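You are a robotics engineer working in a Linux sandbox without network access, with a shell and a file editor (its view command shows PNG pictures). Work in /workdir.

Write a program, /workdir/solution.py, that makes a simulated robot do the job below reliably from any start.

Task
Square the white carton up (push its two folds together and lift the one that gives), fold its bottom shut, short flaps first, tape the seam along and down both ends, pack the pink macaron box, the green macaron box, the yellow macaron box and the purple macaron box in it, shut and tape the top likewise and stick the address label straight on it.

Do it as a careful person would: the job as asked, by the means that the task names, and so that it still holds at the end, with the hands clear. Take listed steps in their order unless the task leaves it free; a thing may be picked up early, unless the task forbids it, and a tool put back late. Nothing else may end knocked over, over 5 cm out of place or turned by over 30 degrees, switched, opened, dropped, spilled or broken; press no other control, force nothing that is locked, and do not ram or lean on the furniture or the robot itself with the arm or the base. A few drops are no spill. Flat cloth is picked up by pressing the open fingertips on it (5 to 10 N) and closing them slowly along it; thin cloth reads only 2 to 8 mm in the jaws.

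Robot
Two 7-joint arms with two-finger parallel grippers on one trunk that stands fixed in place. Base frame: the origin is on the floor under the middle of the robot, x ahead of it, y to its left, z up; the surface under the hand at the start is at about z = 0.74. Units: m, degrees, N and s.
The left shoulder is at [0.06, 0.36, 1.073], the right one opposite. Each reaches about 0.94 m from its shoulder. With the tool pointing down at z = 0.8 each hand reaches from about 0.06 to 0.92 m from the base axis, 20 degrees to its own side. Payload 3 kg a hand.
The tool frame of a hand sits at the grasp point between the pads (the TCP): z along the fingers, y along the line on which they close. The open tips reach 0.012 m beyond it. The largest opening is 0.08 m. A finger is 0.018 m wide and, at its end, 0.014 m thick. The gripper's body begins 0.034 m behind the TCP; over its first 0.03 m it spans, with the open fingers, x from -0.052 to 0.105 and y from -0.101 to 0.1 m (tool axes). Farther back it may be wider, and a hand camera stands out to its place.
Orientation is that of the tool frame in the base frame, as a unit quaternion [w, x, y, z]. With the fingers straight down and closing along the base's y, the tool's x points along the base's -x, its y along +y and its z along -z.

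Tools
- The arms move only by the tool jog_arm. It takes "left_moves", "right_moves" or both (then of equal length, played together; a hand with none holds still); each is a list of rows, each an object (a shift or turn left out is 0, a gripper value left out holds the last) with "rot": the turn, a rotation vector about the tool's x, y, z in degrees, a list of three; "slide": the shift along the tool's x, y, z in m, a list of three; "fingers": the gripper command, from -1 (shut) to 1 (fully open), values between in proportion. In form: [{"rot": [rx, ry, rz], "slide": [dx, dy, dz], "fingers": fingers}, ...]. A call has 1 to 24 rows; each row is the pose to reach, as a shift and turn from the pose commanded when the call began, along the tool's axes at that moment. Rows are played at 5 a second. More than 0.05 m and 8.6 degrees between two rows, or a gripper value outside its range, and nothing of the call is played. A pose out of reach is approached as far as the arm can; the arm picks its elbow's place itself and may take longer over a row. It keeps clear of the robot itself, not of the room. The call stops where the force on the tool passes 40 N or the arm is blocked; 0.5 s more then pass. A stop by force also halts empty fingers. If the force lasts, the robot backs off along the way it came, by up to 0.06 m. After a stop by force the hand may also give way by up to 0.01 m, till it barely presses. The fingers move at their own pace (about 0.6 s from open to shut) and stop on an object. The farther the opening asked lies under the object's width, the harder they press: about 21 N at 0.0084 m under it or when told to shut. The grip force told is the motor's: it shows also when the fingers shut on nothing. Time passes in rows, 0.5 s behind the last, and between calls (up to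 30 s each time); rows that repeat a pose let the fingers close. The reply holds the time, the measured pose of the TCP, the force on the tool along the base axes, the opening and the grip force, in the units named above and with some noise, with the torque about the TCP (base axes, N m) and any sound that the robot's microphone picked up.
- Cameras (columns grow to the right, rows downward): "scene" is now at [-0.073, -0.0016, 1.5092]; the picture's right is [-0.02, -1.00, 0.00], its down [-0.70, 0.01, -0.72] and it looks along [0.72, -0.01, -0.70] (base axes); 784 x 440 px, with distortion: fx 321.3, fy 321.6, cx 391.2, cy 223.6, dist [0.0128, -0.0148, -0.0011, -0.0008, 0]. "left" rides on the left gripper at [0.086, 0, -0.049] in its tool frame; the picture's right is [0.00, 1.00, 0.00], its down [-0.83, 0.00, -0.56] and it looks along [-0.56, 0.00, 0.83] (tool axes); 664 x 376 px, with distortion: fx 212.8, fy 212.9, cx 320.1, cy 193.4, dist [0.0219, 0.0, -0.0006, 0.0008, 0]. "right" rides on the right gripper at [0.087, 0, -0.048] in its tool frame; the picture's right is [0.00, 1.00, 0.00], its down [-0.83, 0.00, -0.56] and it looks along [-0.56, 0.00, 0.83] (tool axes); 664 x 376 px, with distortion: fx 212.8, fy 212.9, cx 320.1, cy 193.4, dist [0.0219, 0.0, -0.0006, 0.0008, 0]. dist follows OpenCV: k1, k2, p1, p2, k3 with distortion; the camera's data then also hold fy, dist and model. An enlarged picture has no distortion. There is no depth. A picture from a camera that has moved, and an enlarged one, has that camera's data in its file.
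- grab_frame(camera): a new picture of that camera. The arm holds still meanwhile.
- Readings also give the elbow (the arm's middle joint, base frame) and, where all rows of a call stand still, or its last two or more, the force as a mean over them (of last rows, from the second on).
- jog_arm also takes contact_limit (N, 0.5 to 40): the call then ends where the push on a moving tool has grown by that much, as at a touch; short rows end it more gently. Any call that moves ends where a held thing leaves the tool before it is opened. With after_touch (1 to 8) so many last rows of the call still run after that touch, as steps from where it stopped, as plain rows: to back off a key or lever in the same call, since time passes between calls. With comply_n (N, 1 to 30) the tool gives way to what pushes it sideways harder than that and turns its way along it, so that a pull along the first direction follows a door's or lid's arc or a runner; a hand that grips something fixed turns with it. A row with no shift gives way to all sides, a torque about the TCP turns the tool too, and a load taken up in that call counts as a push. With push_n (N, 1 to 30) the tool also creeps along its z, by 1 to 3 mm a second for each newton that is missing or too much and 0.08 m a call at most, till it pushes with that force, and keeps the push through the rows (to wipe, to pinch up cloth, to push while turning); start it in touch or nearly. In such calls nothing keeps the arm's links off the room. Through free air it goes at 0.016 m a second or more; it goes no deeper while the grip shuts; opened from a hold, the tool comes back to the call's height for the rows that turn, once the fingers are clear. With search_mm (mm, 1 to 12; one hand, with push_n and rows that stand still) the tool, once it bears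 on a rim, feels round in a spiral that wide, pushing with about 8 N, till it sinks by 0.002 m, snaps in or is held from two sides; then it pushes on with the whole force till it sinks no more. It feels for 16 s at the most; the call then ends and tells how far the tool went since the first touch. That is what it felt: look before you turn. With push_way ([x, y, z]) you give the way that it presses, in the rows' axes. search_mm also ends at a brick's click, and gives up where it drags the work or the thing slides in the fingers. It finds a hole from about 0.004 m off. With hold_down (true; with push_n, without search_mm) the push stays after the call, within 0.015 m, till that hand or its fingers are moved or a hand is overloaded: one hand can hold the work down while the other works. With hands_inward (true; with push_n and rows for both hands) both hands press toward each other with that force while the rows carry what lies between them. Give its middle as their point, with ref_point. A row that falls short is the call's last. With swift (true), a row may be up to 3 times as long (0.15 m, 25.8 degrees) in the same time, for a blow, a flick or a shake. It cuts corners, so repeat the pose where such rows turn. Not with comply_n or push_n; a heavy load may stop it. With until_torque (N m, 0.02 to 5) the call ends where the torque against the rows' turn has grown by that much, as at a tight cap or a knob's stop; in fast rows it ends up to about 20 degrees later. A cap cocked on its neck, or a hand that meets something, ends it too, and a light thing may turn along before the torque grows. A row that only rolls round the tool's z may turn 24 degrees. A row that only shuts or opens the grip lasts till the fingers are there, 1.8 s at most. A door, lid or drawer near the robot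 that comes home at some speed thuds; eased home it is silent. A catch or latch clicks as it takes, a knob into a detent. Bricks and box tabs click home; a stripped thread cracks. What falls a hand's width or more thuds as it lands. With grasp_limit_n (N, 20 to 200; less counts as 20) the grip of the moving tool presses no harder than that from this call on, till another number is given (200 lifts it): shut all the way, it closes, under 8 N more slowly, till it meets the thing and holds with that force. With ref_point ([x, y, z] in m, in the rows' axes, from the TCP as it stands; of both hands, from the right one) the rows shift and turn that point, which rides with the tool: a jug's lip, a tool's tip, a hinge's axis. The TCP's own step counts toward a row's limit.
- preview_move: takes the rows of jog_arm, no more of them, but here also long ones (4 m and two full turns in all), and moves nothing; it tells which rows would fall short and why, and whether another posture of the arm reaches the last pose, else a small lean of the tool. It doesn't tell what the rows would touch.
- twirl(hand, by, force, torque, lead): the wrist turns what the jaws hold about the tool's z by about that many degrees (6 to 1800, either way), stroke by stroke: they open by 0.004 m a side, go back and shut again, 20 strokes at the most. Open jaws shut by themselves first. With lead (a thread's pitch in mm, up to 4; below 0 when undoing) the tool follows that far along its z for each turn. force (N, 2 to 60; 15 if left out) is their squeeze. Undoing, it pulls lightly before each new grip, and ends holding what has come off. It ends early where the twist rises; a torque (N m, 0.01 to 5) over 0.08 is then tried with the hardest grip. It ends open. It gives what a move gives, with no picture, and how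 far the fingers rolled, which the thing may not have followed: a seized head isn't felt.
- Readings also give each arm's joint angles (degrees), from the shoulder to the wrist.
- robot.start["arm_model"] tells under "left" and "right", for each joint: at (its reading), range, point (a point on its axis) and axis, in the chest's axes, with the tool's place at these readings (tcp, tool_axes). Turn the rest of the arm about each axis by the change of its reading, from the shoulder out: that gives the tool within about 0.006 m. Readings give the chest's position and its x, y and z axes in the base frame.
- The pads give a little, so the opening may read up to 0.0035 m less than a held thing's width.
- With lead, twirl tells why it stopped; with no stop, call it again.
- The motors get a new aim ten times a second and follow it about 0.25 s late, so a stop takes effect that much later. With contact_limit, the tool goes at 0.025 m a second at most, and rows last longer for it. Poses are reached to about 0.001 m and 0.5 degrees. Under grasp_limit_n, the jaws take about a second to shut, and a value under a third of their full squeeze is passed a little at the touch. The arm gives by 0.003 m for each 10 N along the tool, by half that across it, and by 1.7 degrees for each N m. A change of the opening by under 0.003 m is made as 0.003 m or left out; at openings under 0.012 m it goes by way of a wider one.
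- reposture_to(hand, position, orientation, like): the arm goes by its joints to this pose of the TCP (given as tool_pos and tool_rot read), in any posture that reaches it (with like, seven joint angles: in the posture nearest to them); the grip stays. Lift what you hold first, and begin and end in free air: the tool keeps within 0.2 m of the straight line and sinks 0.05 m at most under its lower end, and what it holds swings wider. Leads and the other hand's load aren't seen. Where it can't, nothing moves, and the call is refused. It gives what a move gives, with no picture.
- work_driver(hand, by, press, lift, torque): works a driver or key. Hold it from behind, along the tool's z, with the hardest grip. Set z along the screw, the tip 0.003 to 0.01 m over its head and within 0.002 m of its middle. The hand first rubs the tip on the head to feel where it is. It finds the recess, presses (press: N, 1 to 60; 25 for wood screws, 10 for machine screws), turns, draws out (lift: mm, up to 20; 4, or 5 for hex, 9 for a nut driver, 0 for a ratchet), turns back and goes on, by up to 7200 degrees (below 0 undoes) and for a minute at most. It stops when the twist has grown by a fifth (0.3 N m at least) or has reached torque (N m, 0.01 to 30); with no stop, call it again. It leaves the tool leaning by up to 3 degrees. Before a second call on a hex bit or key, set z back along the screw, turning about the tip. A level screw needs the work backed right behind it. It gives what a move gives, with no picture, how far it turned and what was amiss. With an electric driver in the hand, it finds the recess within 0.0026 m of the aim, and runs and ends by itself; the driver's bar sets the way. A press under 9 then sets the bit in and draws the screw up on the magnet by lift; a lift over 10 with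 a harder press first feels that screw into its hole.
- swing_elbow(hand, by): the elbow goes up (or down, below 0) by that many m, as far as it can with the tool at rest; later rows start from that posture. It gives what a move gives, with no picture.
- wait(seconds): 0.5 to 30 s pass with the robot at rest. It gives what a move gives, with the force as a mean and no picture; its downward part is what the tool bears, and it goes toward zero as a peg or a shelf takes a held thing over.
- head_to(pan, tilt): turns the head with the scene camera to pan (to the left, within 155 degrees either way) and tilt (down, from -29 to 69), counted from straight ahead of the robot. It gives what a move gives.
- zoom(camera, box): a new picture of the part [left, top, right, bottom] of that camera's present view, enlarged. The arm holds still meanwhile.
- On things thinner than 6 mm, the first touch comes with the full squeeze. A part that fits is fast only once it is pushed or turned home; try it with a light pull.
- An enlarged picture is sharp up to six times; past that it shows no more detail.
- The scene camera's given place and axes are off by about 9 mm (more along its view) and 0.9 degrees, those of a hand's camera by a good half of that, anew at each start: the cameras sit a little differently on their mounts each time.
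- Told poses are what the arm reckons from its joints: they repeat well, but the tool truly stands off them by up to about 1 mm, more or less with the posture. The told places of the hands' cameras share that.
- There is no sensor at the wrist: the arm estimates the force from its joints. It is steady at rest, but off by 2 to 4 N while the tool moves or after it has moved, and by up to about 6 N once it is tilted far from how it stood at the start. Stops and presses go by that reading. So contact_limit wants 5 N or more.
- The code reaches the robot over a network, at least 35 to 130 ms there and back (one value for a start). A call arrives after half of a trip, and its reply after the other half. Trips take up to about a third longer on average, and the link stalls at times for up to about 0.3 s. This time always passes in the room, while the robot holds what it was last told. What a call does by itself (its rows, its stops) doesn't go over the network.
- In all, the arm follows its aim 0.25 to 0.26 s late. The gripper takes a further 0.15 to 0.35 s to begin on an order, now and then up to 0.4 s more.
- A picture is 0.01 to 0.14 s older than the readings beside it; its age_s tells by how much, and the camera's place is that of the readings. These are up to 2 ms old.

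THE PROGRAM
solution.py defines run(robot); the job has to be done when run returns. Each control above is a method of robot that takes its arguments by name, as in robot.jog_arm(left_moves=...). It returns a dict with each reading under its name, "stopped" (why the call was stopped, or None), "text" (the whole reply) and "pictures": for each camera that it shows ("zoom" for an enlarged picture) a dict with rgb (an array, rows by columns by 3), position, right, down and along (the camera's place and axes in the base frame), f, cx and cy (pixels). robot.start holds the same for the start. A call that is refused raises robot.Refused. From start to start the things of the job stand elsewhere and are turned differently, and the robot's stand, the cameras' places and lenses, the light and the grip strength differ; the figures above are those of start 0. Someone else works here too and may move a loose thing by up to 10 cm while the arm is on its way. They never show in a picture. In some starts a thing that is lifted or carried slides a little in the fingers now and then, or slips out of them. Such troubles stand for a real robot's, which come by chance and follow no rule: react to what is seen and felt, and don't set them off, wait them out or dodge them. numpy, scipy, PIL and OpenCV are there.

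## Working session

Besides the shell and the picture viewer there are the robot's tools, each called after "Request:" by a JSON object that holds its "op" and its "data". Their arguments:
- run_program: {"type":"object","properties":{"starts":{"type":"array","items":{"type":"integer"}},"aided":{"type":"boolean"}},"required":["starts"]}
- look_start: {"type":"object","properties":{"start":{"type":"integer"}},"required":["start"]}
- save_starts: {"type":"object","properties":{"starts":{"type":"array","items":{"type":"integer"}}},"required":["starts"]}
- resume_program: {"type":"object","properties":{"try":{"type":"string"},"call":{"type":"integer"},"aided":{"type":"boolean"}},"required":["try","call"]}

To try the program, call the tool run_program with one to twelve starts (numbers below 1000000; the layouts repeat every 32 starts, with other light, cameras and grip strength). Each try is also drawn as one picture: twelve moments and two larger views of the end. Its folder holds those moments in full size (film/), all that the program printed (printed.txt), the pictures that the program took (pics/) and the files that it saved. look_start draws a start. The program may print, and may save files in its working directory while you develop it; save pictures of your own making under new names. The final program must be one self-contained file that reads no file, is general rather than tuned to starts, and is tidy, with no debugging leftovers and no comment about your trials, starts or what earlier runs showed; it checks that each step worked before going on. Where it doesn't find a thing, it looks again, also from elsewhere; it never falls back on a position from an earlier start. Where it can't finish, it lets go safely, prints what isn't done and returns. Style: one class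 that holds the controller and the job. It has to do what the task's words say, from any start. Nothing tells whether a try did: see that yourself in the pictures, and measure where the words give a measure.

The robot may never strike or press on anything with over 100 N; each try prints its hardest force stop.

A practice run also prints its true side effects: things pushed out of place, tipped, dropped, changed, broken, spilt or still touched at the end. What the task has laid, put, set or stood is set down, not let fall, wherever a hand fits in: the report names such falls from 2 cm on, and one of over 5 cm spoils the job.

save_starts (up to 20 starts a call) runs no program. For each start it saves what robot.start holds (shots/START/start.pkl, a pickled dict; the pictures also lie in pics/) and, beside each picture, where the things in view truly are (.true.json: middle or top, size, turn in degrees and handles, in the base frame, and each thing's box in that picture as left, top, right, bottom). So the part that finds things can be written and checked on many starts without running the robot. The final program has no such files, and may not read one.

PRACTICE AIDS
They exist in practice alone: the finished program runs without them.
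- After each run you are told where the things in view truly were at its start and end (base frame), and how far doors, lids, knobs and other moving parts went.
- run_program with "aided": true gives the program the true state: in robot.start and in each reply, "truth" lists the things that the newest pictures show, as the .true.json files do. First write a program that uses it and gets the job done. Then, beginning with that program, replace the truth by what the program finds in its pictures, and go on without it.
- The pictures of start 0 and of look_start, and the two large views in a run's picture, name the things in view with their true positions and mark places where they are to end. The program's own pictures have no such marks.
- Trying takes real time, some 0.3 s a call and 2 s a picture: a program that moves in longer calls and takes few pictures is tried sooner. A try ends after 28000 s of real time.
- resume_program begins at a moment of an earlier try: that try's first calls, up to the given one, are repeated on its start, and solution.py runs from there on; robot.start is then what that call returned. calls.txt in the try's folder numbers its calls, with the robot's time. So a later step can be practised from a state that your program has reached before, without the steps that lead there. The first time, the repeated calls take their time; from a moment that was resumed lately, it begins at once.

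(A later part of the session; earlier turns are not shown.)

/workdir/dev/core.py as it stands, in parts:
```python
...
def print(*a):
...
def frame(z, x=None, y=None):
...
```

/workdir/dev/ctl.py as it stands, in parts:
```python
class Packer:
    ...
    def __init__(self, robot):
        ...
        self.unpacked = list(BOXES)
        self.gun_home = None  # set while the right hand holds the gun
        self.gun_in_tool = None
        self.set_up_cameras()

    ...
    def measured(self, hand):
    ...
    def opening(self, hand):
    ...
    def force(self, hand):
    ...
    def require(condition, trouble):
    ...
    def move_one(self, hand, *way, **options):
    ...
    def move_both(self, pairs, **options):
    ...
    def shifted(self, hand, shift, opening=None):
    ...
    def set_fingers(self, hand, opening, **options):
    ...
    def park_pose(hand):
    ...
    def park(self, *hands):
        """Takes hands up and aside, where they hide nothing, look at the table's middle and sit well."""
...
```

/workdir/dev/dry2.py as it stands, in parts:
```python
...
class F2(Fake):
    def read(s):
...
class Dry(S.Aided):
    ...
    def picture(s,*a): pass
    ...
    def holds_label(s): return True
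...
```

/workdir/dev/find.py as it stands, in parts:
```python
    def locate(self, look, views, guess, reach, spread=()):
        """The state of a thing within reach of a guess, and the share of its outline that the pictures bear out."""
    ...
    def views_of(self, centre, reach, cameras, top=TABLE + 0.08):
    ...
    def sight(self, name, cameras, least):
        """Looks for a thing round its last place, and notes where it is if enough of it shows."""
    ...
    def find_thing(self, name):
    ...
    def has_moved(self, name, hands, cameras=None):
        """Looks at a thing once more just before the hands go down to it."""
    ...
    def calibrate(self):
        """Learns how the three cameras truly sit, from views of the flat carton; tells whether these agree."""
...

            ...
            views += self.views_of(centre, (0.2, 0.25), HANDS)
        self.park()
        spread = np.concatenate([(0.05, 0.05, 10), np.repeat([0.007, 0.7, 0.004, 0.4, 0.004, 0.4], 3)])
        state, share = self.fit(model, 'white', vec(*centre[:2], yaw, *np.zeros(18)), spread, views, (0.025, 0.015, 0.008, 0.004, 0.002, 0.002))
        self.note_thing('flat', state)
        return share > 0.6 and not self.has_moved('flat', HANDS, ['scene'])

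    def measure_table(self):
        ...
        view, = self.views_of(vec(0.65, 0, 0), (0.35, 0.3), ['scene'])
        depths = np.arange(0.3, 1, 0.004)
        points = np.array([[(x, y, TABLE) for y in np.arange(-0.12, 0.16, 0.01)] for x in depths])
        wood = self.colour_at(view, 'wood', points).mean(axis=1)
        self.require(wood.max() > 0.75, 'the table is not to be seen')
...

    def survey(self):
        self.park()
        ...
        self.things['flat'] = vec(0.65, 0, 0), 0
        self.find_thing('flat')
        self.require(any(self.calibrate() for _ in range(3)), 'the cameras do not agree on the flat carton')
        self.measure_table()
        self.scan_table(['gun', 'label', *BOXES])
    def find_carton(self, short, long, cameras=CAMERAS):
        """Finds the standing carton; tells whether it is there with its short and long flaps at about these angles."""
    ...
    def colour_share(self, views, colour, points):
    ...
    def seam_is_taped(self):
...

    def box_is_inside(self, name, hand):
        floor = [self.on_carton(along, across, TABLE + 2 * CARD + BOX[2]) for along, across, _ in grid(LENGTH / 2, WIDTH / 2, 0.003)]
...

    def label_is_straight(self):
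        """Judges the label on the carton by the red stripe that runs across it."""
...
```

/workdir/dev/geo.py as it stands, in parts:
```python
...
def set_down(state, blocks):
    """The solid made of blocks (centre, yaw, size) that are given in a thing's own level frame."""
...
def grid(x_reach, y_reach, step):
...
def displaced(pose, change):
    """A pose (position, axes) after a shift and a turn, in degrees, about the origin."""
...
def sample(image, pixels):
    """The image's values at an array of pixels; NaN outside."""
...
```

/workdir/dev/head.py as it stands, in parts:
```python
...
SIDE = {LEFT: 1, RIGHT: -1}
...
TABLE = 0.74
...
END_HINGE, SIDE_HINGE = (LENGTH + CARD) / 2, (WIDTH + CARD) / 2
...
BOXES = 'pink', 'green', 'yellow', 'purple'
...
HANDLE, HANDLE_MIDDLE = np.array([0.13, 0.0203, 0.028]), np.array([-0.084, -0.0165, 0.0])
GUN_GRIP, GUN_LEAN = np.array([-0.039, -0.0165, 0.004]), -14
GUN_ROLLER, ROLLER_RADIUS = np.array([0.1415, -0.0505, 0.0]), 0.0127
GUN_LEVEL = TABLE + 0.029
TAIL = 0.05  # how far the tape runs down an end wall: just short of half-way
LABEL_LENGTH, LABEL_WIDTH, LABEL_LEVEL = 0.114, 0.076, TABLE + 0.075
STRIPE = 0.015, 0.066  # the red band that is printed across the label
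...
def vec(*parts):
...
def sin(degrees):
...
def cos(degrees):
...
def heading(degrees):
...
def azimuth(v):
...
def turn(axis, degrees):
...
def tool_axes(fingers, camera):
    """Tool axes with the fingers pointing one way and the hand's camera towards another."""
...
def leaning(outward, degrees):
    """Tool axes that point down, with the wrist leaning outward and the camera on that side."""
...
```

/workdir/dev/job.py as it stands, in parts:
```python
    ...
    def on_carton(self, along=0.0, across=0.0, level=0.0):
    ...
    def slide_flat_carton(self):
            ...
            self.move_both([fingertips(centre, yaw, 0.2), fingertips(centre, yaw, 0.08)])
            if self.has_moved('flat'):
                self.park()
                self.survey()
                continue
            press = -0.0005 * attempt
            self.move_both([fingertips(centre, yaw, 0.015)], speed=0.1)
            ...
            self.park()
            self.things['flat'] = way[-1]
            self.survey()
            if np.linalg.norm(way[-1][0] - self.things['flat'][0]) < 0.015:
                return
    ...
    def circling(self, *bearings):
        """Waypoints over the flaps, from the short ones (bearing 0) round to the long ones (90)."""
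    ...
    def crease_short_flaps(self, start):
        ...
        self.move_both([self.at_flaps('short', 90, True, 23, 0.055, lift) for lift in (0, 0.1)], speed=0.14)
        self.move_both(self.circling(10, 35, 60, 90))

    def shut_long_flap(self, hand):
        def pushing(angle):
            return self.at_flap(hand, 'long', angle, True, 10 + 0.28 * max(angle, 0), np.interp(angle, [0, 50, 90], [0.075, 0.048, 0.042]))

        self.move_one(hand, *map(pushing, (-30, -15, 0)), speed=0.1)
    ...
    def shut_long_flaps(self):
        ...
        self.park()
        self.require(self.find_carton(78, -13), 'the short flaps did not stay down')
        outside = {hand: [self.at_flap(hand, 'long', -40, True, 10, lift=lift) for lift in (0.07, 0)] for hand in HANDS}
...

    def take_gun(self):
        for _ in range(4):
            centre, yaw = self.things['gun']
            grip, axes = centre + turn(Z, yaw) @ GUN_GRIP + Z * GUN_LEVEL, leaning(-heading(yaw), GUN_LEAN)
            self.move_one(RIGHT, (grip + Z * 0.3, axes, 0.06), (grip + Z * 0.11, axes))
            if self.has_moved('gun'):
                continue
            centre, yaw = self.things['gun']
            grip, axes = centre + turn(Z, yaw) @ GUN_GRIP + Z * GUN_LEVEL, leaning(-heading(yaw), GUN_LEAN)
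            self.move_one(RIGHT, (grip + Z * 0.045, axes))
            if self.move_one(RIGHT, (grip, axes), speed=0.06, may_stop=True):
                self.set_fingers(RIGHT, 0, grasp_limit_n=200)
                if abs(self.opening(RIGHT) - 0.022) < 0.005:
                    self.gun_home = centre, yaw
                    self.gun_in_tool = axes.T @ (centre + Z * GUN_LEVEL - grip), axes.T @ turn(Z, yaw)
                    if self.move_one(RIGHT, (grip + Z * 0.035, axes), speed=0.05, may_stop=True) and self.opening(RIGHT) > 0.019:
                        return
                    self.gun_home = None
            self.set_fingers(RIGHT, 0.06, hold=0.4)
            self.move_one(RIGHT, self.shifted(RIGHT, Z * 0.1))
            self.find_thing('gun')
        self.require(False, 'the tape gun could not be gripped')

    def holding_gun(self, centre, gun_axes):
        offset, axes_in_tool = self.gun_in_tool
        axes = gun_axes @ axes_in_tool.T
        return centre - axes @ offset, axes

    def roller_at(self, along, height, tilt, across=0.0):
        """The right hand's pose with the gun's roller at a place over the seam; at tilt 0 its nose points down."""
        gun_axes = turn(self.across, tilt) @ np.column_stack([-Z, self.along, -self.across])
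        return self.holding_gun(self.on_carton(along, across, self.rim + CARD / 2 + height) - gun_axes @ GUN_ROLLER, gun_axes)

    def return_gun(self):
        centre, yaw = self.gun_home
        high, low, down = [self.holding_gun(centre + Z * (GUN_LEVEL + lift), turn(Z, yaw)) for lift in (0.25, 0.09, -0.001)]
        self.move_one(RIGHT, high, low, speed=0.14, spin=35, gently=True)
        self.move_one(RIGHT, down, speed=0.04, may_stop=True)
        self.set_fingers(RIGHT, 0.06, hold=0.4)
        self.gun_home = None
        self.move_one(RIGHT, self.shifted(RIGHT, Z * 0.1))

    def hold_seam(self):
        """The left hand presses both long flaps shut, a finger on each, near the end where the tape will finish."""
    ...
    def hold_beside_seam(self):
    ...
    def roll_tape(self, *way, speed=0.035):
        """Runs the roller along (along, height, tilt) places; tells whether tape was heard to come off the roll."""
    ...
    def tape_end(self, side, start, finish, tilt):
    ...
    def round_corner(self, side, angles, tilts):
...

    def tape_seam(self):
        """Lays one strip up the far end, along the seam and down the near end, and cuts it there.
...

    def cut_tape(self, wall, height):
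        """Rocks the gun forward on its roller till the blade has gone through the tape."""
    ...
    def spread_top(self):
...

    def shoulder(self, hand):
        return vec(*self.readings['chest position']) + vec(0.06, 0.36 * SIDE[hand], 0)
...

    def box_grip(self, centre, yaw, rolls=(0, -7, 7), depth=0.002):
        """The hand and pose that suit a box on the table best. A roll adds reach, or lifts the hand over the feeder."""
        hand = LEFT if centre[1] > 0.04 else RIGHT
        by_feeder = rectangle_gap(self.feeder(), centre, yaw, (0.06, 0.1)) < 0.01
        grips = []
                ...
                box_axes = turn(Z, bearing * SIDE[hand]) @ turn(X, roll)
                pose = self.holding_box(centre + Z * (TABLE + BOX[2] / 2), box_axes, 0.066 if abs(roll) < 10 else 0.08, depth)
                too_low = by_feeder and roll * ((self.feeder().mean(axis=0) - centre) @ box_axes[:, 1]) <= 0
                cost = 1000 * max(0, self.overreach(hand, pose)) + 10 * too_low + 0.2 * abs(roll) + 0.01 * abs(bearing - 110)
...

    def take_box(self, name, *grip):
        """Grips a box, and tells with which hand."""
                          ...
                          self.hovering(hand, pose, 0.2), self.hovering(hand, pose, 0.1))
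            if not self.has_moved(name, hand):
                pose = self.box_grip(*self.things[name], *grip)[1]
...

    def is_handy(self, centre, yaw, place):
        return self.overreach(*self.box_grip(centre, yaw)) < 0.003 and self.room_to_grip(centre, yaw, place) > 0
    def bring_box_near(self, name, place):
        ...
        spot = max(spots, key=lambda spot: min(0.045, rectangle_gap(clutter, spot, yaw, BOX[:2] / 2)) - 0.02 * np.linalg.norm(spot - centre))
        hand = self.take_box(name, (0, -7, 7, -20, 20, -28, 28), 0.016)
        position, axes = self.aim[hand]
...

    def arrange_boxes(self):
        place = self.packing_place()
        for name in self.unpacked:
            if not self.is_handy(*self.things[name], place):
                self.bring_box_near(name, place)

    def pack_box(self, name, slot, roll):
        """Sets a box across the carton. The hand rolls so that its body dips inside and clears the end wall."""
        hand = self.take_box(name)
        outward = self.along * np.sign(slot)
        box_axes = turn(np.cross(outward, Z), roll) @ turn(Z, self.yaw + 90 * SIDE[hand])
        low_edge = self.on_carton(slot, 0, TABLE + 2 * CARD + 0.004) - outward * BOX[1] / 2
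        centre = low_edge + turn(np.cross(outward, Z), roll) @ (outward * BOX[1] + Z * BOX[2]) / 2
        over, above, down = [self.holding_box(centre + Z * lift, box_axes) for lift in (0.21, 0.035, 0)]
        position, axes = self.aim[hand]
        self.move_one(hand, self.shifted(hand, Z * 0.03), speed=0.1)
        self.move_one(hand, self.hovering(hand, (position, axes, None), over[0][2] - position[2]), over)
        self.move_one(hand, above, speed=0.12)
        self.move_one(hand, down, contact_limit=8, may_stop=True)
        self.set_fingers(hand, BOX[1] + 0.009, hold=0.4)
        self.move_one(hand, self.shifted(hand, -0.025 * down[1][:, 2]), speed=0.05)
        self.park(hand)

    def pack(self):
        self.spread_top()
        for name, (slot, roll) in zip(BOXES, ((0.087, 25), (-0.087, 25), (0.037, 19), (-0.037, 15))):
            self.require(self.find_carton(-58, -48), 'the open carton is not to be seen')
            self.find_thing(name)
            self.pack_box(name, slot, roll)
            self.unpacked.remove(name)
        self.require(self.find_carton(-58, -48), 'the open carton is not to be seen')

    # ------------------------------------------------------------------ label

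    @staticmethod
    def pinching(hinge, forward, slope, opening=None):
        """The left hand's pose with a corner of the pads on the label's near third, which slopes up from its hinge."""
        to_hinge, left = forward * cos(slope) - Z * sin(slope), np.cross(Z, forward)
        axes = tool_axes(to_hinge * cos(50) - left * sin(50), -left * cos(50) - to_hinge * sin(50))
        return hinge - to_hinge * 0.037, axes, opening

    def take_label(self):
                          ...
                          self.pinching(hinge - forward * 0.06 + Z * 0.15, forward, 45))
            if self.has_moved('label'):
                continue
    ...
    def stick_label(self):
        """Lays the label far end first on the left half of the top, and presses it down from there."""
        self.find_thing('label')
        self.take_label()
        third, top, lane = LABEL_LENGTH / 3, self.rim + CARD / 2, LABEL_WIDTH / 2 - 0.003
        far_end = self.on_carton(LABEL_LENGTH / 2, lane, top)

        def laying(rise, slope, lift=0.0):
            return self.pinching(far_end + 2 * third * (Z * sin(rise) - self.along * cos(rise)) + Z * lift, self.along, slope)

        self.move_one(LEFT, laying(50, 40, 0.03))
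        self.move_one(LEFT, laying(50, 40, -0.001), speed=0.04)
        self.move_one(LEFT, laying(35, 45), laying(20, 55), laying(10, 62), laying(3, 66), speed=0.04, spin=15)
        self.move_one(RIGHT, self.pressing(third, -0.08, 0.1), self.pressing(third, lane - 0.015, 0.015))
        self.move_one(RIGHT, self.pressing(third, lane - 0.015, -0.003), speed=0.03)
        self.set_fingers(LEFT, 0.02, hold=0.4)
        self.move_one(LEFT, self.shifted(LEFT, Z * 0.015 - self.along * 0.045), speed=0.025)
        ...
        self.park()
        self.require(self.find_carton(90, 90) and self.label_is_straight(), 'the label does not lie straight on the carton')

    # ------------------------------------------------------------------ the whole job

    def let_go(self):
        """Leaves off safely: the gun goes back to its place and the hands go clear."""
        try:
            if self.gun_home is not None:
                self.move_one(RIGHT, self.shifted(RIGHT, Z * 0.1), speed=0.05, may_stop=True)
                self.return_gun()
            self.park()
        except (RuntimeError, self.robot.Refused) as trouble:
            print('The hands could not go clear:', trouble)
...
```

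View /workdir/pics/m.png

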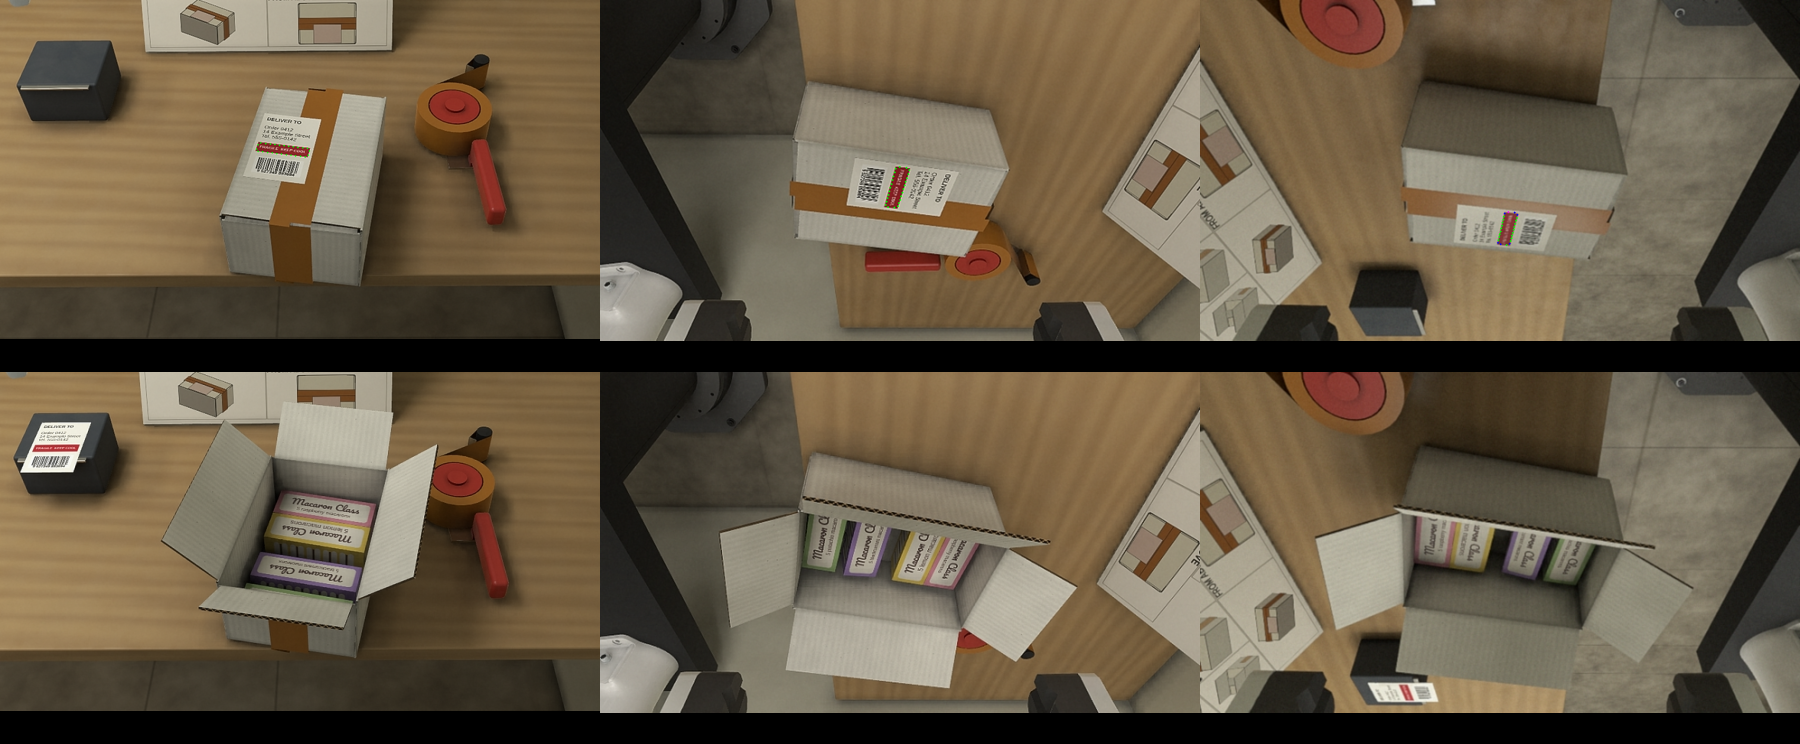

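```bash
cd /workdir/dev; cat > t19.py <<'E'
exec(open('off.py').read())
done=set()
for r in ALL:
    if r.split('_')[1] in done: continue
    done.add(r.split('_')[1]); P=cal(r); v=views(r,'004*')[0]
    depths = np.arange(0.34, .54, 0.01)
    points = np.array([[(x, y, TABLE) for y in np.arange(-0.3, 0.3, 0.01)] for x in depths])
    T=np.median(sample(v['tones'],P.project(v,points)),axis=1)
    print(r[4:].ljust(8),' '.join('%3.0f'%(100*t) for t in T[:,2])); print(' '*8,' '.join('%3.0f'%(-100*t) for t in T[:,1]))
print(' '*8,' '.join('%3.0f'%(100*t) for t in depths))
E
python3 t19.py
```

```text
start0    54  54  54  52  52  54  55  54  54  53  53  53  53  52  58  63 108 107 102 113
          17  17  17  17  17  17  17  17  17  17  17  17  17  18  30  36  25  27  26  26
start10   60  59  61  63  61  61  60  61  61  63  68 111 108 103 108 103 103  79  99 156
          16  16  16  16  16  16  16  16  16  26  36  28  31  31  30  30  29  27   9   3
start12   57  58  57  57  57  61 105 102  98 102  99  98  99 100  94  84  75 102 151 152
          15  14  14  15  25  34  27  27  27  28  28  28  27  28  27  26  23   1   1   1
start13   53  52  50  50  44  51  53  51  51  51  51  51  51  50  55  59 102 100  96 101
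          15  15  15  16  17  15  15  15  15  15  15  15  15  16  28  35  26  27  27  27
start2    55  55  54  54  55  59 107 104 100 102  99  97 103 101  99 103 107 136 150 151
          16  16  16  16  25  34  27  28  28  28  29  28  27  26  26  23  17   2   2   2
start7    51  49  52  52  50  50  49  49  50  60  63 103 101  96 103  98  99 103  98  97
          15  15  15  15  15  15  15  16  15  27  34  27  26  26  26  25  25  24  20   2
start1    54  53  54  56  55  53  52  53  54  57  59 100  89  89 102 146 145 145 146 145
          14  15  14  14  15  15  15  15  15  27  34  26  26  25  24   2   2   2   1   2
start4    54  55  55  55  51  55  54  55  52  52  53  53  53  52  51  70 149 147 148 147
          15  15  14  14  15  14  14  15  15  15  14  14  14  15  30   6   2   2   2   2
          34  35  36  37  38  39  40  41  42  43  44  45  46  47  48  49  50  51  52  53
```

```bash
cd /workdir/dev; python3 - <<'E'
s=open('find.py').read()
old=s[s.index("        wood = self.colour_at(view, 'wood'"):s.index("    def survey")]
new='''        lit = np.median(sample(view['tones'], self.project(view, points))[..., 2], axis=1) > 0.8
        bare = self.colour_at(view, 'wood', points).mean(axis=1) > 0.75
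        self.require(lit.any() and bare.any(), 'the table is not to be seen')
        self.table_edge, self.table_back = depths[lit].min(), depths[bare].max()

'''
s=s.replace(old,new).replace("depths = np.arange(0.3, 1, 0.004)","depths = np.arange(0.33, 1, 0.004)")
old=s[s.index("    def box_is_inside"):s.index("    def label_is_straight")]
new='''    def box_is_inside(self, name):
        lids = [self.on_carton(along, across, TABLE + 2 * CARD + BOX[2]) for along, across, _ in grid(LENGTH / 2, WIDTH / 2, 0.003)]
        return self.colour_share(self.carton_views, name, lids) > 0.025

'''
s=s.replace(old,new)
open('find.py','w').write(s)

s=open('job.py').read()
s=s.replace('''            if self.has_moved('flat'):
                self.park()
                self.survey()
                continue
''','''            if self.has_moved('flat', HANDS, CAMERAS):
                continue
''')
s=s.replace('''            self.things['flat'] = way[-1]
            self.survey()
''','''            self.things['flat'] = way[-1]
            self.find_thing('flat')
''')
s=s.replace("if self.has_moved('flat'):\n            return False","if self.has_moved('flat', HANDS, CAMERAS):\n            return False")
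s=s.replace('''        self.park()
        self.survey()
        self.calibrate()
        self.arrange_boxes()''','''        self.survey()
        self.arrange_boxes()''')
s=s.replace('''                return
            self.survey()
        self.require(False, 'the carton did not open and stand')''','''                return
            self.find_thing('flat')
        self.require(False, 'the carton did not open and stand')''')
s=s.replace("self.has_moved('gun')","self.has_moved('gun', [RIGHT])").replace("self.has_moved(name, hand)","self.has_moved(name, [hand])").replace("self.has_moved('label')","self.has_moved('label', [LEFT], ['scene', RIGHT])")
s=s.replace('''            self.require(self.find_carton(-58, -48), 'the open carton is not to be seen')
            self.find_thing(name)
            self.pack_box(name, slot, roll)
            self.unpacked.remove(name)
        self.require(self.find_carton(-58, -48), 'the open carton is not to be seen')
''','''            self.pack_box(name, slot, roll)
            self.require(self.find_carton(-56, -46) and self.box_is_inside(name), f'the {name} box is not in the carton')
            self.unpacked.remove(name)
''').replace('''        self.move_both(self.circling(10, 35, 60, 90))
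        self.park()

    @staticmethod
    def holding_box''','''        self.move_both(self.circling(10, 35, 60, 90))
        self.park()
        self.require(self.find_carton(-56, -46), 'the top flaps did not stay open')

    @staticmethod
    def holding_box''').replace("self.find_carton(78, -13)","self.find_carton(73, -13)")
open('job.py','w').write(s)
E
python3 t18.py | tail -8; grep -n "check_gun\|holds_label" job.py
```

```text
025_start0 0.49800000000000016 0.9740000000000006
025_start10 0.4460000000000001 0.8260000000000005
025_start12 0.3940000000000001 0.8500000000000005
025_start13 0.49800000000000016 0.9500000000000006
025_start2 0.3980000000000001 0.8060000000000005
025_start7 0.4460000000000001 0.9140000000000006
026_start1 0.4460000000000001 0.9020000000000006
026_start4 0.49400000000000016 0.8980000000000006
342:        self.check_gun()
545:            if self.holds_label():
```

```bash
cd /workdir/dev; cp job.py job_028.bak; python3 - <<'E'
s=open('find.py').read()
s=s[:s.index("    def label_is_straight")]+'''    def find_stripe(self, views, place):
        """The yaw, against the carton's, of a label near a place, judged by its red stripe; None if it does not show."""
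        def stripe(state):
            return set_down(state, [((0, 0, place[2] - TABLE), 0, (*STRIPE, 0))])

        state, share = self.locate((stripe, 'red', self.yaw + np.arange(-40, 41, 8), 0.008), views, place, (0.06, 0.06))
        return state[2] - self.yaw if share > 0.3 else None

    # ------------------------------------------------------------------ holding things

    def take_hold(self, hand, grasp, colour, middle, size, squeeze):
        """Shuts the fingers on a coloured block of a thing, with the hand at a grasp (point, axes) in the thing's own frame."""
        self.set_fingers(hand, 0, grasp_limit_n=squeeze)
        if abs(self.opening(hand) - size[1]) > 0.011:
            return False
        (position, axes), (point, tool) = self.aim[hand], grasp
        level = turn(Z, azimuth(axes @ tool.T @ X))
        self.held = dict(hand=hand, pose=(-tool.T @ point, tool.T), home=(position - level @ point, level),
                         colour=colour, middle=middle, size=size)
        self.held['seen'] = self.seen_in_fingers()[0]
        return True

    def seen_in_fingers(self):
        """The held thing's shift and turn in the tool frame, as the hand's camera shows them, and the share of it that shows."""
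        held = self.held
        (position, axes), views = self.measured(held['hand']), [self.picture(held['hand'])]

        def block(state):
            centre, own_axes = displaced(held['pose'], state)
            return [(position + axes @ (centre + own_axes @ held['middle']), axes @ own_axes, held['size'] / 2)]

        return max((self.fit(block, held['colour'], vec(0, 0, 0, 0, pitch, 0), vec(0.01, 0.002, 0.01, 1, 10, 1), views,
                             (0.012, 0.008, 0.005, 0.003, 0.002, 0.001)) for pitch in (0, -16, 16)), key=lambda find: find[1])

    def still_holds(self):
        if self.held and self.opening(self.held['hand']) < self.held['size'][1] / 2:
            self.held = None
        return self.held is not None

    def allow_for_slip(self):
        """Follows the held thing if it has slid or swung between the pads."""
        self.require(self.still_holds(), 'a held thing slipped out of the fingers')
        state, share = self.seen_in_fingers()
        slip = (state - self.held['seen']) * (1, 0, 1, 0, 1, 0)
        if share > 0.4 and (np.linalg.norm(slip[:3]) > 0.002 or abs(slip[4]) > 1.5):
            self.held['pose'] = displaced(self.held['pose'], slip)

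    def holding(self, centre, own_axes):
        """The hand's pose that puts the held thing at a pose."""
        offset, axes_in_tool = self.held['pose']
        axes = own_axes @ axes_in_tool.T
        return centre - axes @ offset, axes, None

    def release(self, opening, back):
        hand = self.held['hand']
        self.set_fingers(hand, opening, hold=0.4)
        self.held = None
        self.move_one(hand, self.shifted(hand, -back * self.aim[hand][1][:, 2]), speed=0.06)

    def put_down(self, centre, own_axes, lift):
        """Carries the held thing over a place on the table, and lowers it till it stands."""
        hand = self.held['hand']
        self.move_one(hand, *(self.hovering(hand, self.holding(centre, own_axes), height) for height in (lift, 0.09)),
                      speed=0.14, spin=35, gently=True)
        self.allow_for_slip()
        self.move_one(hand, self.holding(centre + Z * 0.015, own_axes), speed=0.05)
        self.move_one(hand, self.holding(centre - Z * 0.002, own_axes), contact_limit=8, may_stop=True)
        self.release(self.held['size'][1] + 0.03, 0.05)
'''
open('find.py','w').write(s)

s=open('head.py').read()
s=s.replace("GUN_GRIP, GUN_LEAN = np.array([-0.039, -0.0165, 0.004]), -14\n","")
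open('head.py','w').write(s)
s=open('ctl.py').read()
s=s.replace('''        self.gun_home = None  # set while the right hand holds the gun
        self.gun_in_tool = None
''','''        self.carton_views = []
        self.held = None  # the gun or a box, while a hand holds it
''')
open('ctl.py','w').write(s)

s=open('job.py').read()
def cut(a,b,new):
    global s
    i=s.index(a); j=s.index(b,i); s=s[:i]+new+s[j:]
cut("    def take_gun(self)","    def hold_seam",'''    def take_gun(self):
        """Grips the gun by its handle, close to the roll, where its weight pries least."""
        point, tool = vec(-0.039, HANDLE_MIDDLE[1], 0.004), leaning(-X, -14)

        def over_handle(lift):
            centre, yaw = self.things['gun']
            return centre + turn(Z, yaw) @ point + Z * (GUN_LEVEL + lift), turn(Z, yaw) @ tool, 0.06

        for _ in range(5):
            self.move_one(RIGHT, over_handle(0.3), over_handle(0.11))
            if self.has_moved('gun', [RIGHT]):
                continue
            self.move_one(RIGHT, over_handle(0.045))
            if self.move_one(RIGHT, over_handle(0), speed=0.06, may_stop=True) and self.take_hold(RIGHT, (point, tool), 'red', HANDLE_MIDDLE, HANDLE, 200):
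                return
            self.set_fingers(RIGHT, 0.06, hold=0.4)
            self.park(RIGHT)
            self.find_thing('gun')
        self.require(False, 'the tape gun could not be gripped')

    def bring_gun(self):
        """Fetches the gun and holds it nose down over the far end of the seam."""
        home = None
        for _ in range(3):
            self.take_gun()
            self.held['home'] = home = home or self.held['home']
            try:
                self.move_one(RIGHT, self.shifted(RIGHT, Z * 0.035), speed=0.05)
                self.move_one(RIGHT, self.shifted(RIGHT, Z * 0.19), speed=0.11, gently=True)
                self.move_one(RIGHT, self.roller_at(END_HINGE, 0.07, 10, -0.15), self.roller_at(END_HINGE + 0.027, 0.05, 10),
                              speed=0.125, spin=38, gently=True)
                return self.allow_for_slip()
            except RuntimeError:
                if self.still_holds():
                    raise
            self.park(RIGHT)
            self.find_thing('gun')
        self.require(False, 'the tape gun keeps slipping out')

    def roller_at(self, along, height, tilt, across=0.0):
        """The right hand's pose with the gun's roller at a place over the seam; at tilt 0 its nose points down."""
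        gun_axes = turn(self.across, tilt) @ np.column_stack([-Z, self.along, -self.across])
        return self.holding(self.on_carton(along, across, self.rim + CARD / 2 + height) - gun_axes @ GUN_ROLLER, gun_axes)

''')
cut("    def tape_seam(self)","    def cut_tape",'''    def bear_on_top(self, along, tilt):
        """Lowers the roller on to the seam till it presses firmly, and tells at what height."""
        idle, height = self.force(RIGHT)[2], ROLLER_RADIUS - 0.002
        for _ in range(6):
            self.roll_tape((along, height, tilt))
            missing = 10 - (self.force(RIGHT)[2] - idle)
            if abs(missing) < 2:
                break
            height -= np.clip(missing / 4000, -0.002, 0.002)
        return height

    def tape_seam(self):
        """Lays one strip up the far end, along the seam and down the near end, and cuts it there.

        On the walls the gun points nearly straight at them: a side load on its nose would pry the grip open.
        """
        end, far_tilt, near_tilt = END_HINGE + CARD / 2, 50, -76
        self.hold_seam()
        self.require(self.find_carton(90, 90, [RIGHT]), 'the flaps are not held shut')
        self.bring_gun()
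        self.move_one(RIGHT, self.roller_at(end + 0.025, 0.01, far_tilt), self.roller_at(end + 0.02, -TAIL, far_tilt), speed=0.08, spin=30)
        self.allow_for_slip()
        self.tape_end(1, -TAIL, -0.005, far_tilt)
        self.round_corner(1, (0, 90), (far_tilt, 5))
        self.allow_for_slip()
        low = self.bear_on_top(end - 0.005, 3)
        self.require(self.roll_tape((0.03, low, -5)), 'no tape ran along the seam')
        self.hold_beside_seam()
        self.require(self.roll_tape((-0.09, low + 0.0005, -12), (0.003 - end, low + 0.0015, -18), speed=0.04), 'no tape ran along the seam')
        self.allow_for_slip()
        self.round_corner(-1, (90, 0), (-20, near_tilt))
        self.roll_tape((-end - ROLLER_RADIUS - 0.002, -0.008, near_tilt))
        self.cut_tape(self.tape_end(-1, -0.008, -TAIL, near_tilt), -TAIL)
        self.move_one(RIGHT, self.roller_at(-end - 0.04, -TAIL, -40), self.roller_at(-end - 0.05, 0.04, -20), speed=0.1)
        self.move_one(RIGHT, self.roller_at(-0.05, 0.08, 0, -0.1))
        self.put_down(*self.held['home'], 0.25)
        self.move_one(LEFT, self.shifted(LEFT, Z * 0.06 + self.across * 0.06))
        self.park()
        self.require(self.find_carton(90, 90) and self.seam_is_taped(), 'the tape does not hold the seam')

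''')
cut("    @staticmethod\n    def holding_box","    def shoulder",'''    @staticmethod
    def box_grasp(depth):
        """Where the hand takes a box, in the box's own frame: near its top, leaning so that the camera rides high."""
        return vec(-0.008, 0, BOX[2] / 2 - depth), leaning(X, -14)

''')
s=s.replace('''                pose = self.holding_box(centre + Z * (TABLE + BOX[2] / 2), box_axes, 0.066 if abs(roll) < 10 else 0.08, depth)
''','''                pose = centre + Z * (TABLE + BOX[2] / 2) + box_axes @ point, box_axes @ tool, 0.066 if abs(roll) < 10 else 0.08
''').replace('''        hand = LEFT if centre[1] > 0.04 else RIGHT
''','''        hand, (point, tool) = LEFT if centre[1] > 0.04 else RIGHT, self.box_grasp(depth)
''').replace("def box_grip(self, centre, yaw, rolls=(0, -7, 7), depth=0.002):","def box_grip(self, centre, yaw, depth=0.002, rolls=(0, -7, 7)):")
cut("    def take_box(self","    def is_handy",'''    def take_box(self, name, depth=0.002, rolls=(0, -7, 7)):
        """Grips a box and lifts it off the table."""
        for _ in range(6):
            hand, pose = self.box_grip(*self.things[name], depth, rolls)
            sideways = (self.park_pose(hand)[1] + pose[1])[:, 0] + Y * SIDE[hand] * 0.3
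            self.move_one(hand, self.hovering(hand, (pose[0], tool_axes(pose[1][:, 2], sideways), pose[2]), 0.27),
                          self.hovering(hand, pose, 0.2), self.hovering(hand, pose, 0.1))
            if not self.has_moved(name, [hand]):
                pose = self.box_grip(*self.things[name], depth, rolls)[1]
                self.move_one(hand, (pose[0] + Z * 0.03, *pose[1:]))
                self.move_one(hand, pose, contact_limit=10, may_stop=True)
                if self.aim[hand][0][2] < pose[0][2] + 0.004 and self.take_hold(hand, self.box_grasp(depth), name, np.zeros(3), BOX, 25):
                    self.move_one(hand, self.shifted(hand, Z * 0.03), speed=0.1, may_stop=True)
                    if self.still_holds():
                        return
                self.set_fingers(hand, pose[2])
            self.park(hand)
        self.require(False, f'the {name} box could not be gripped')

    def carry_box(self, name, deliver, *grip):
        """Takes a box and delivers it; tells whether it stayed in the fingers."""
        self.take_box(name, *grip)
        hand = self.held['hand']
        try:
            deliver(hand)
        except RuntimeError:
            if self.still_holds():
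                raise
            return False
        finally:
            if not self.held:
                self.park(hand)
        return True

''')
cut("        hand = self.take_box(name, (0,","    def arrange_boxes",'''
        def deliver(hand):
            self.move_one(hand, self.hovering(hand, self.shifted(hand, 0), 0.07), speed=0.12)
            self.put_down(spot + Z * (TABLE + BOX[2] / 2), self.held['home'][1], 0.1)

        if self.carry_box(name, deliver, 0.012, (0, -7, 7, -15, 15, -22, 22, -28, 28)):
            self.things[name] = spot, yaw
        self.find_thing(name)

''')
cut("    def arrange_boxes","    # ------------------------------------------------------------------ label",'''    def arrange_boxes(self):
        place = self.packing_place()
        for name in self.unpacked * 3:
            if not self.is_handy(*self.things[name], place):
                self.bring_box_near(name, place)

    def lower_into_carton(self, hand, slot, roll):
        """Sets the held box across the carton. The hand rolls so that its body dips inside and clears the end wall."""
        def inside(lift):
            outward = self.along * np.sign(slot)
            rolled = turn(np.cross(outward, Z), roll)
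            low_edge = self.on_carton(slot, 0, TABLE + 2 * CARD + 0.004 + lift) - outward * BOX[1] / 2
            return self.holding(low_edge + rolled @ (outward * BOX[1] + Z * BOX[2]) / 2, rolled @ turn(Z, self.yaw + 90 * SIDE[hand]))

        self.move_one(hand, self.hovering(hand, self.shifted(hand, 0), inside(0.21)[0][2] - self.aim[hand][0][2]))
        for _ in range(3):
            self.move_one(hand, inside(0.21))
            self.allow_for_slip()
            self.move_one(hand, inside(0.15), speed=0.12)
            self.move_one(hand, inside(0), contact_limit=8, may_stop=True)
            self.require(self.still_holds(), 'a box slipped out of the fingers')
            if self.aim[hand][0][2] < inside(0.015)[0][2]:
                break
        self.require(self.aim[hand][0][2] < inside(0.055)[0][2], 'a box does not go into the carton')
        self.release(BOX[1] + 0.009, 0.025)

    def pack_box(self, name, slot, roll):
        for _ in range(4):
            self.carry_box(name, lambda hand: self.lower_into_carton(hand, slot, roll))
            self.require(self.find_carton(-56, -46), 'the carton is no longer open')
            if self.box_is_inside(name):
                return self.unpacked.remove(name)
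            self.find_thing(name)
        self.require(False, f'the {name} box is not in the carton')

    def pack(self):
        self.spread_top()
        for name, (slot, roll) in zip(BOXES, ((0.087, 25), (-0.087, 25), (0.037, 19), (-0.037, 15))):
            self.pack_box(name, slot, roll)

''')
s=s.replace('''            if self.holds_label():
                return
''','''            if not self.sight('label', ['scene', RIGHT], 0.6):
                return
            self.set_fingers(LEFT, 0.05)
''')
cut("        self.find_thing('label')\n","        self.move_one(LEFT, laying(50, 40, 0.03))",'''        third, top, lane = LABEL_LENGTH / 3, self.rim + CARD / 2, LABEL_WIDTH / 2 - 0.003
        self.take_label()
        shown = self.on_carton(0, 0.12, top + 0.13)
        self.move_one(LEFT, self.pinching(shown - self.along * 0.015 + Z * 0.005, self.along, 15))
        twist = self.find_stripe(self.views_of(shown, (0.1, 0.1), ['scene', RIGHT], shown[2] + 0.03), shown)
        self.require(twist is not None, 'the label is not in the fingers')
        far_end, forward = self.on_carton(LABEL_LENGTH / 2, lane, top), heading(self.yaw - twist)

        def laying(rise, slope, lift=0.0):
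            return self.pinching(far_end + 2 * third * (Z * sin(rise) - self.along * cos(rise)) + Z * lift, forward, slope)

''')
s=s.replace('''        self.require(self.find_carton(90, 90) and self.label_is_straight(), 'the label does not lie straight on the carton')
''','''        self.require(self.find_carton(90, 90), 'the parcel is not to be seen')
        twist = self.find_stripe(self.carton_views, self.on_carton(0, lane, top))
        self.require(twist is not None and abs(twist) < 8, 'the label does not lie straight on the carton')
''')
cut("    def let_go(self)","            self.park()\n        except",'''    def let_go(self):
        """Leaves off safely: what is held goes back to its place and the hands go clear."""
        try:
            if self.still_holds():
                hand = self.held['hand']
                self.move_one(hand, self.hovering(hand, self.shifted(hand, 0), 0.15), speed=0.05, may_stop=True)
                self.put_down(*self.held['home'], 0.25)
''')
open('job.py','w').write(s)
E
cat dry2.py dryall.sh; cat dry.py | head -60
```

```text
"""offline kinematic dry run of the whole job: python3 dry2.py layout [-v]"""
import sys,tempfile
NO=int(sys.argv[1]); exec(open('/workdir/dev/dry.py').read().split("if __name__")[0])
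import importlib.util
sp=importlib.util.spec_from_file_location('sol','/workdir/solution.py'); S=importlib.util.module_from_spec(sp); sp.loader.exec_module(S)
os.chdir(tempfile.mkdtemp('_start%d'%NO))
T={}
for c in ('scene','left','right'): T.update({x['name']:x for x in json.load(open(f'/workdir/shots/{NO}/pics/000_{c}.true.json'))['things']})
T.setdefault('purple macaron box',{'centre':[.85,-.03,.76],'yaw':-86})
st=pickle.load(open(f'/workdir/shots/{NO}/start.pkl','rb'))
class F2(Fake):
    def read(s):
        r=Fake.read(s); r['text']='heard: rip snap'; r['chest position']=[0,0,1.073]
        for h in (L,R):
            if s.g[h]<.001: r[h+'_opening']=.022 if 'gun' in W[0] else .046
        return r
W=['']
class Dry(S.Aided):
    def call(s,control,**k):
        s.n+=1; W[0]=s.where(); s.robot.n=s.n-1
        import io,contextlib; b=io.StringIO()
        with contextlib.redirect_stdout(b): rep=S.Packer.call(s,control,**k)
        if b.getvalue(): builtins.print(s.stage,W[0],b.getvalue().strip())
        return rep
    def picture(s,*a): pass
    def survey(s):
        s.table_edge=S.EDGES[NO]+.02; s.table_back=S.BACKS[NO]
        if not s.things: s.things={n:s.true_thing(n) for n in [*S.NAMES,'flat']}
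    def has_moved(s,*a): return False
    def find_carton(s,*a): return True
    def find_thing(s,n): pass
    def packing_place(s):
        p=super().packing_place(); builtins.print('packing place',p,[float(round(s.room_to_grip(*s.things[n],p),3)) for n in s.unpacked],round(S.rectangle_gap(s.clutter(),p,8,(.117,.082)),3)); return p
    def bring_box_near(s,n,p): super().bring_box_near(n,p); builtins.print('relocated',n,s.things[n])
    def holds_label(s): return True
    def plan_slide(s):
        w=super().plan_slide(); cl=s.clutter()
        (lambda *a:0)('slide',s.things['flat'],'->',w[-1],'gap %.3f room %.3f'%(min(S.rectangle_gap(cl,*p,(.1373,.195)) for p in w),S.rectangle_gap(cl,*w[-1],(.045,.195)))); return w
f=F2({h:np.array(st[h+'_joint angles'],float) for h in (L,R)}); f.start['truth']=list(T.values())
Dry(f).run(); builtins.print('sim time',round(f.t))
#!/bin/bash
cd /workdir/dev; echo $@ | tr ' ' '\n' | xargs -P2 -I{} sh -c 'python3 dry2.py {} > /tmp/dry{}.txt 2>&1'; for n in $@; do echo == $n; grep -v repost /tmp/dry$n.txt | grep -v "^The carton\|^sim time\|^packing"| uniq | cut -c1-200|head -6; done
"""offline dry run: python3 dry.py file.py  -> reach errors and arm-arm clearance for each call"""
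import sys
exec(open('/workdir/dev/ik.py').read())
def spheres(h,q,g):
    P,M,pts,axs=fk(h,q,True)
    S=[(0,s*(g/2+.008),.003,.011) for s in (1,-1)]+[(0,s*(g/2+.014),-.02,.013) for s in (1,-1)]
    S+=[(0,y,z,.027) for y in (-.078,-.04,0,.04,.078) for z in (-.055,-.085)]
    S+=[(-.036,0,-.055,.021),(-.036,0,-.072,.021),(.091,0,-.063,.024),(.05,0,-.08,.012)]
    S+=[(0,0,z,.046) for z in (-.135,-.17,-.21,-.235)]+[(0,s*.07,-.13,.025) for s in (1,-1)]
    S=np.array(S); out=[np.c_[P+S[:,:3]@M.T,S[:,3]]]
    W=pts[5]+axs[5]*((P-pts[5])@axs[5]); E=pts[3]+axs[3]*((W-pts[3])@axs[3])
    out.append([np.r_[W+axs[5]*d,.055] for d in (-.04,0,.04)])
    out.append([np.r_[W+(E-W)*t,.065] for t in (.2,.4,.6,.8,1)])
    return np.vstack(out)
class Fake:
    class Refused(Exception): pass
    def __init__(s,q=None):
        s.q=q or {h:np.array(HOME[h],float) for h in (L,R)}; s.g={L:.08,R:.08}; s.t=0; s.n=0
        s.start=pickle.load(open('/workdir/shots/12/start.pkl','rb')); s.start.update(s.read())
        d=json.load(open('/workdir/shots/12/pics/000_scene.true.json')); s.start['truth']=[d[k] for k in d if isinstance(d[k],list)][0]
    def read(s):
        r={'time':s.t,'stopped':None,'text':'','pictures':{**s.start['pictures'],'zoom':s.start['pictures']['scene']}}
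        for h in (L,R):
            P,M=fk(h,s.q[h]); x=Rot.from_matrix(M).as_quat()
            r.update({h+'_tool_pos':P,h+'_tool_rot':[x[3],*x[:3]],h+'_contact_force':[0,0,0],h+'_torque':[0,0,0],h+'_opening':s.g[h],h+'_gripper_force':0,h+'_joint angles':np.round(s.q[h],1)})
        return r
    def jog_arm(s,left_moves=None,right_moves=None,**k):
        mv={h:m for h,m in ((L,left_moves),(R,right_moves)) if m}; p0={h:fk(h,s.q[h]) for h in mv}
        worst={h:0 for h in mv}; clear=(9,); low={L:9,R:9}; lim={h:(99,0) for h in mv}; s.n+=1
        for i in range(len(next(iter(mv.values())))):
            for h in mv:
                row=mv[h][i]; p,M=p0[h]
                s.q[h],e,ea,_=ik(h,p+M@row['slide'],M@Rot.from_rotvec(np.radians(row['rot'])).as_matrix(),s.q[h],it=14)
                worst[h]=max(worst[h],e+ea/200)
                lo,hi=np.array(AM[h]['range']).T; m=np.minimum(s.q[h]-lo,hi-s.q[h]); lim[h]=min(lim[h],(round(m.min()),int(m.argmin())+1))
                if 'fingers' in row: s.g[h]=(row['fingers']+1)*.04
            a,b=spheres(L,s.q[L],s.g[L]),spheres(R,s.q[R],s.g[R])
            D=np.linalg.norm(a[:,None,:3]-b[None,:,:3],axis=2)-a[:,None,3]-b[None,:,3]
            clear=min(clear,(round(float(D.min()),3),i,*[int(x) for x in np.unravel_index(D.argmin(),D.shape)]))
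            for h,x in ((L,a),(R,b)): low[h]=min(low[h],round(float((x[4:,2]-x[4:,3]).min()),3))
            s.t+=.2
        s.t+=.6
        bad=clear[0]<.012 or max(worst.values())>.003 or min(lim.values())[0]<6
        if bad or '-v' in sys.argv: builtins.print('   %s call %d clear %s'%('!!' if bad else '  ',s.n,clear),' '.join('%s err %.3f lim %s low %.3f q%s'%(h[0],worst[h],lim[h],low[h],np.round(s.q[h]).astype(int)) for h in mv))
        return s.read()
    def reposture_to(s,hand,position,orientation,like=None):
        o=orientation; s.q[hand],e,ea,_=ik(hand,np.array(position),Rot.from_quat([*o[1:],o[0]]).as_matrix(),like or HOME[hand],it=100)
        builtins.print('   repost',hand,round(e,3),round(ea,1),np.round(s.q[hand])); return s.read()
    def __getattr__(s,n): return lambda **k: s.read()
if __name__=='__main__':
    import tempfile
    src=''.join(open(f).read() for f in sys.argv[1:] if f.endswith('.py')); os.chdir(tempfile.mkdtemp('_start%s'%os.environ.get('S',12)))
    Bot.ct=lambda s,tag='':None; Bot.st=lambda s,tag='':builtins.print(tag,'#%d'%s.r.n); Bot.snap=lambda s,*a,**k:s.r.start['pictures']['scene']
    exec(src); f=Fake(); run(f); builtins.print('sim time',round(f.t))
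```

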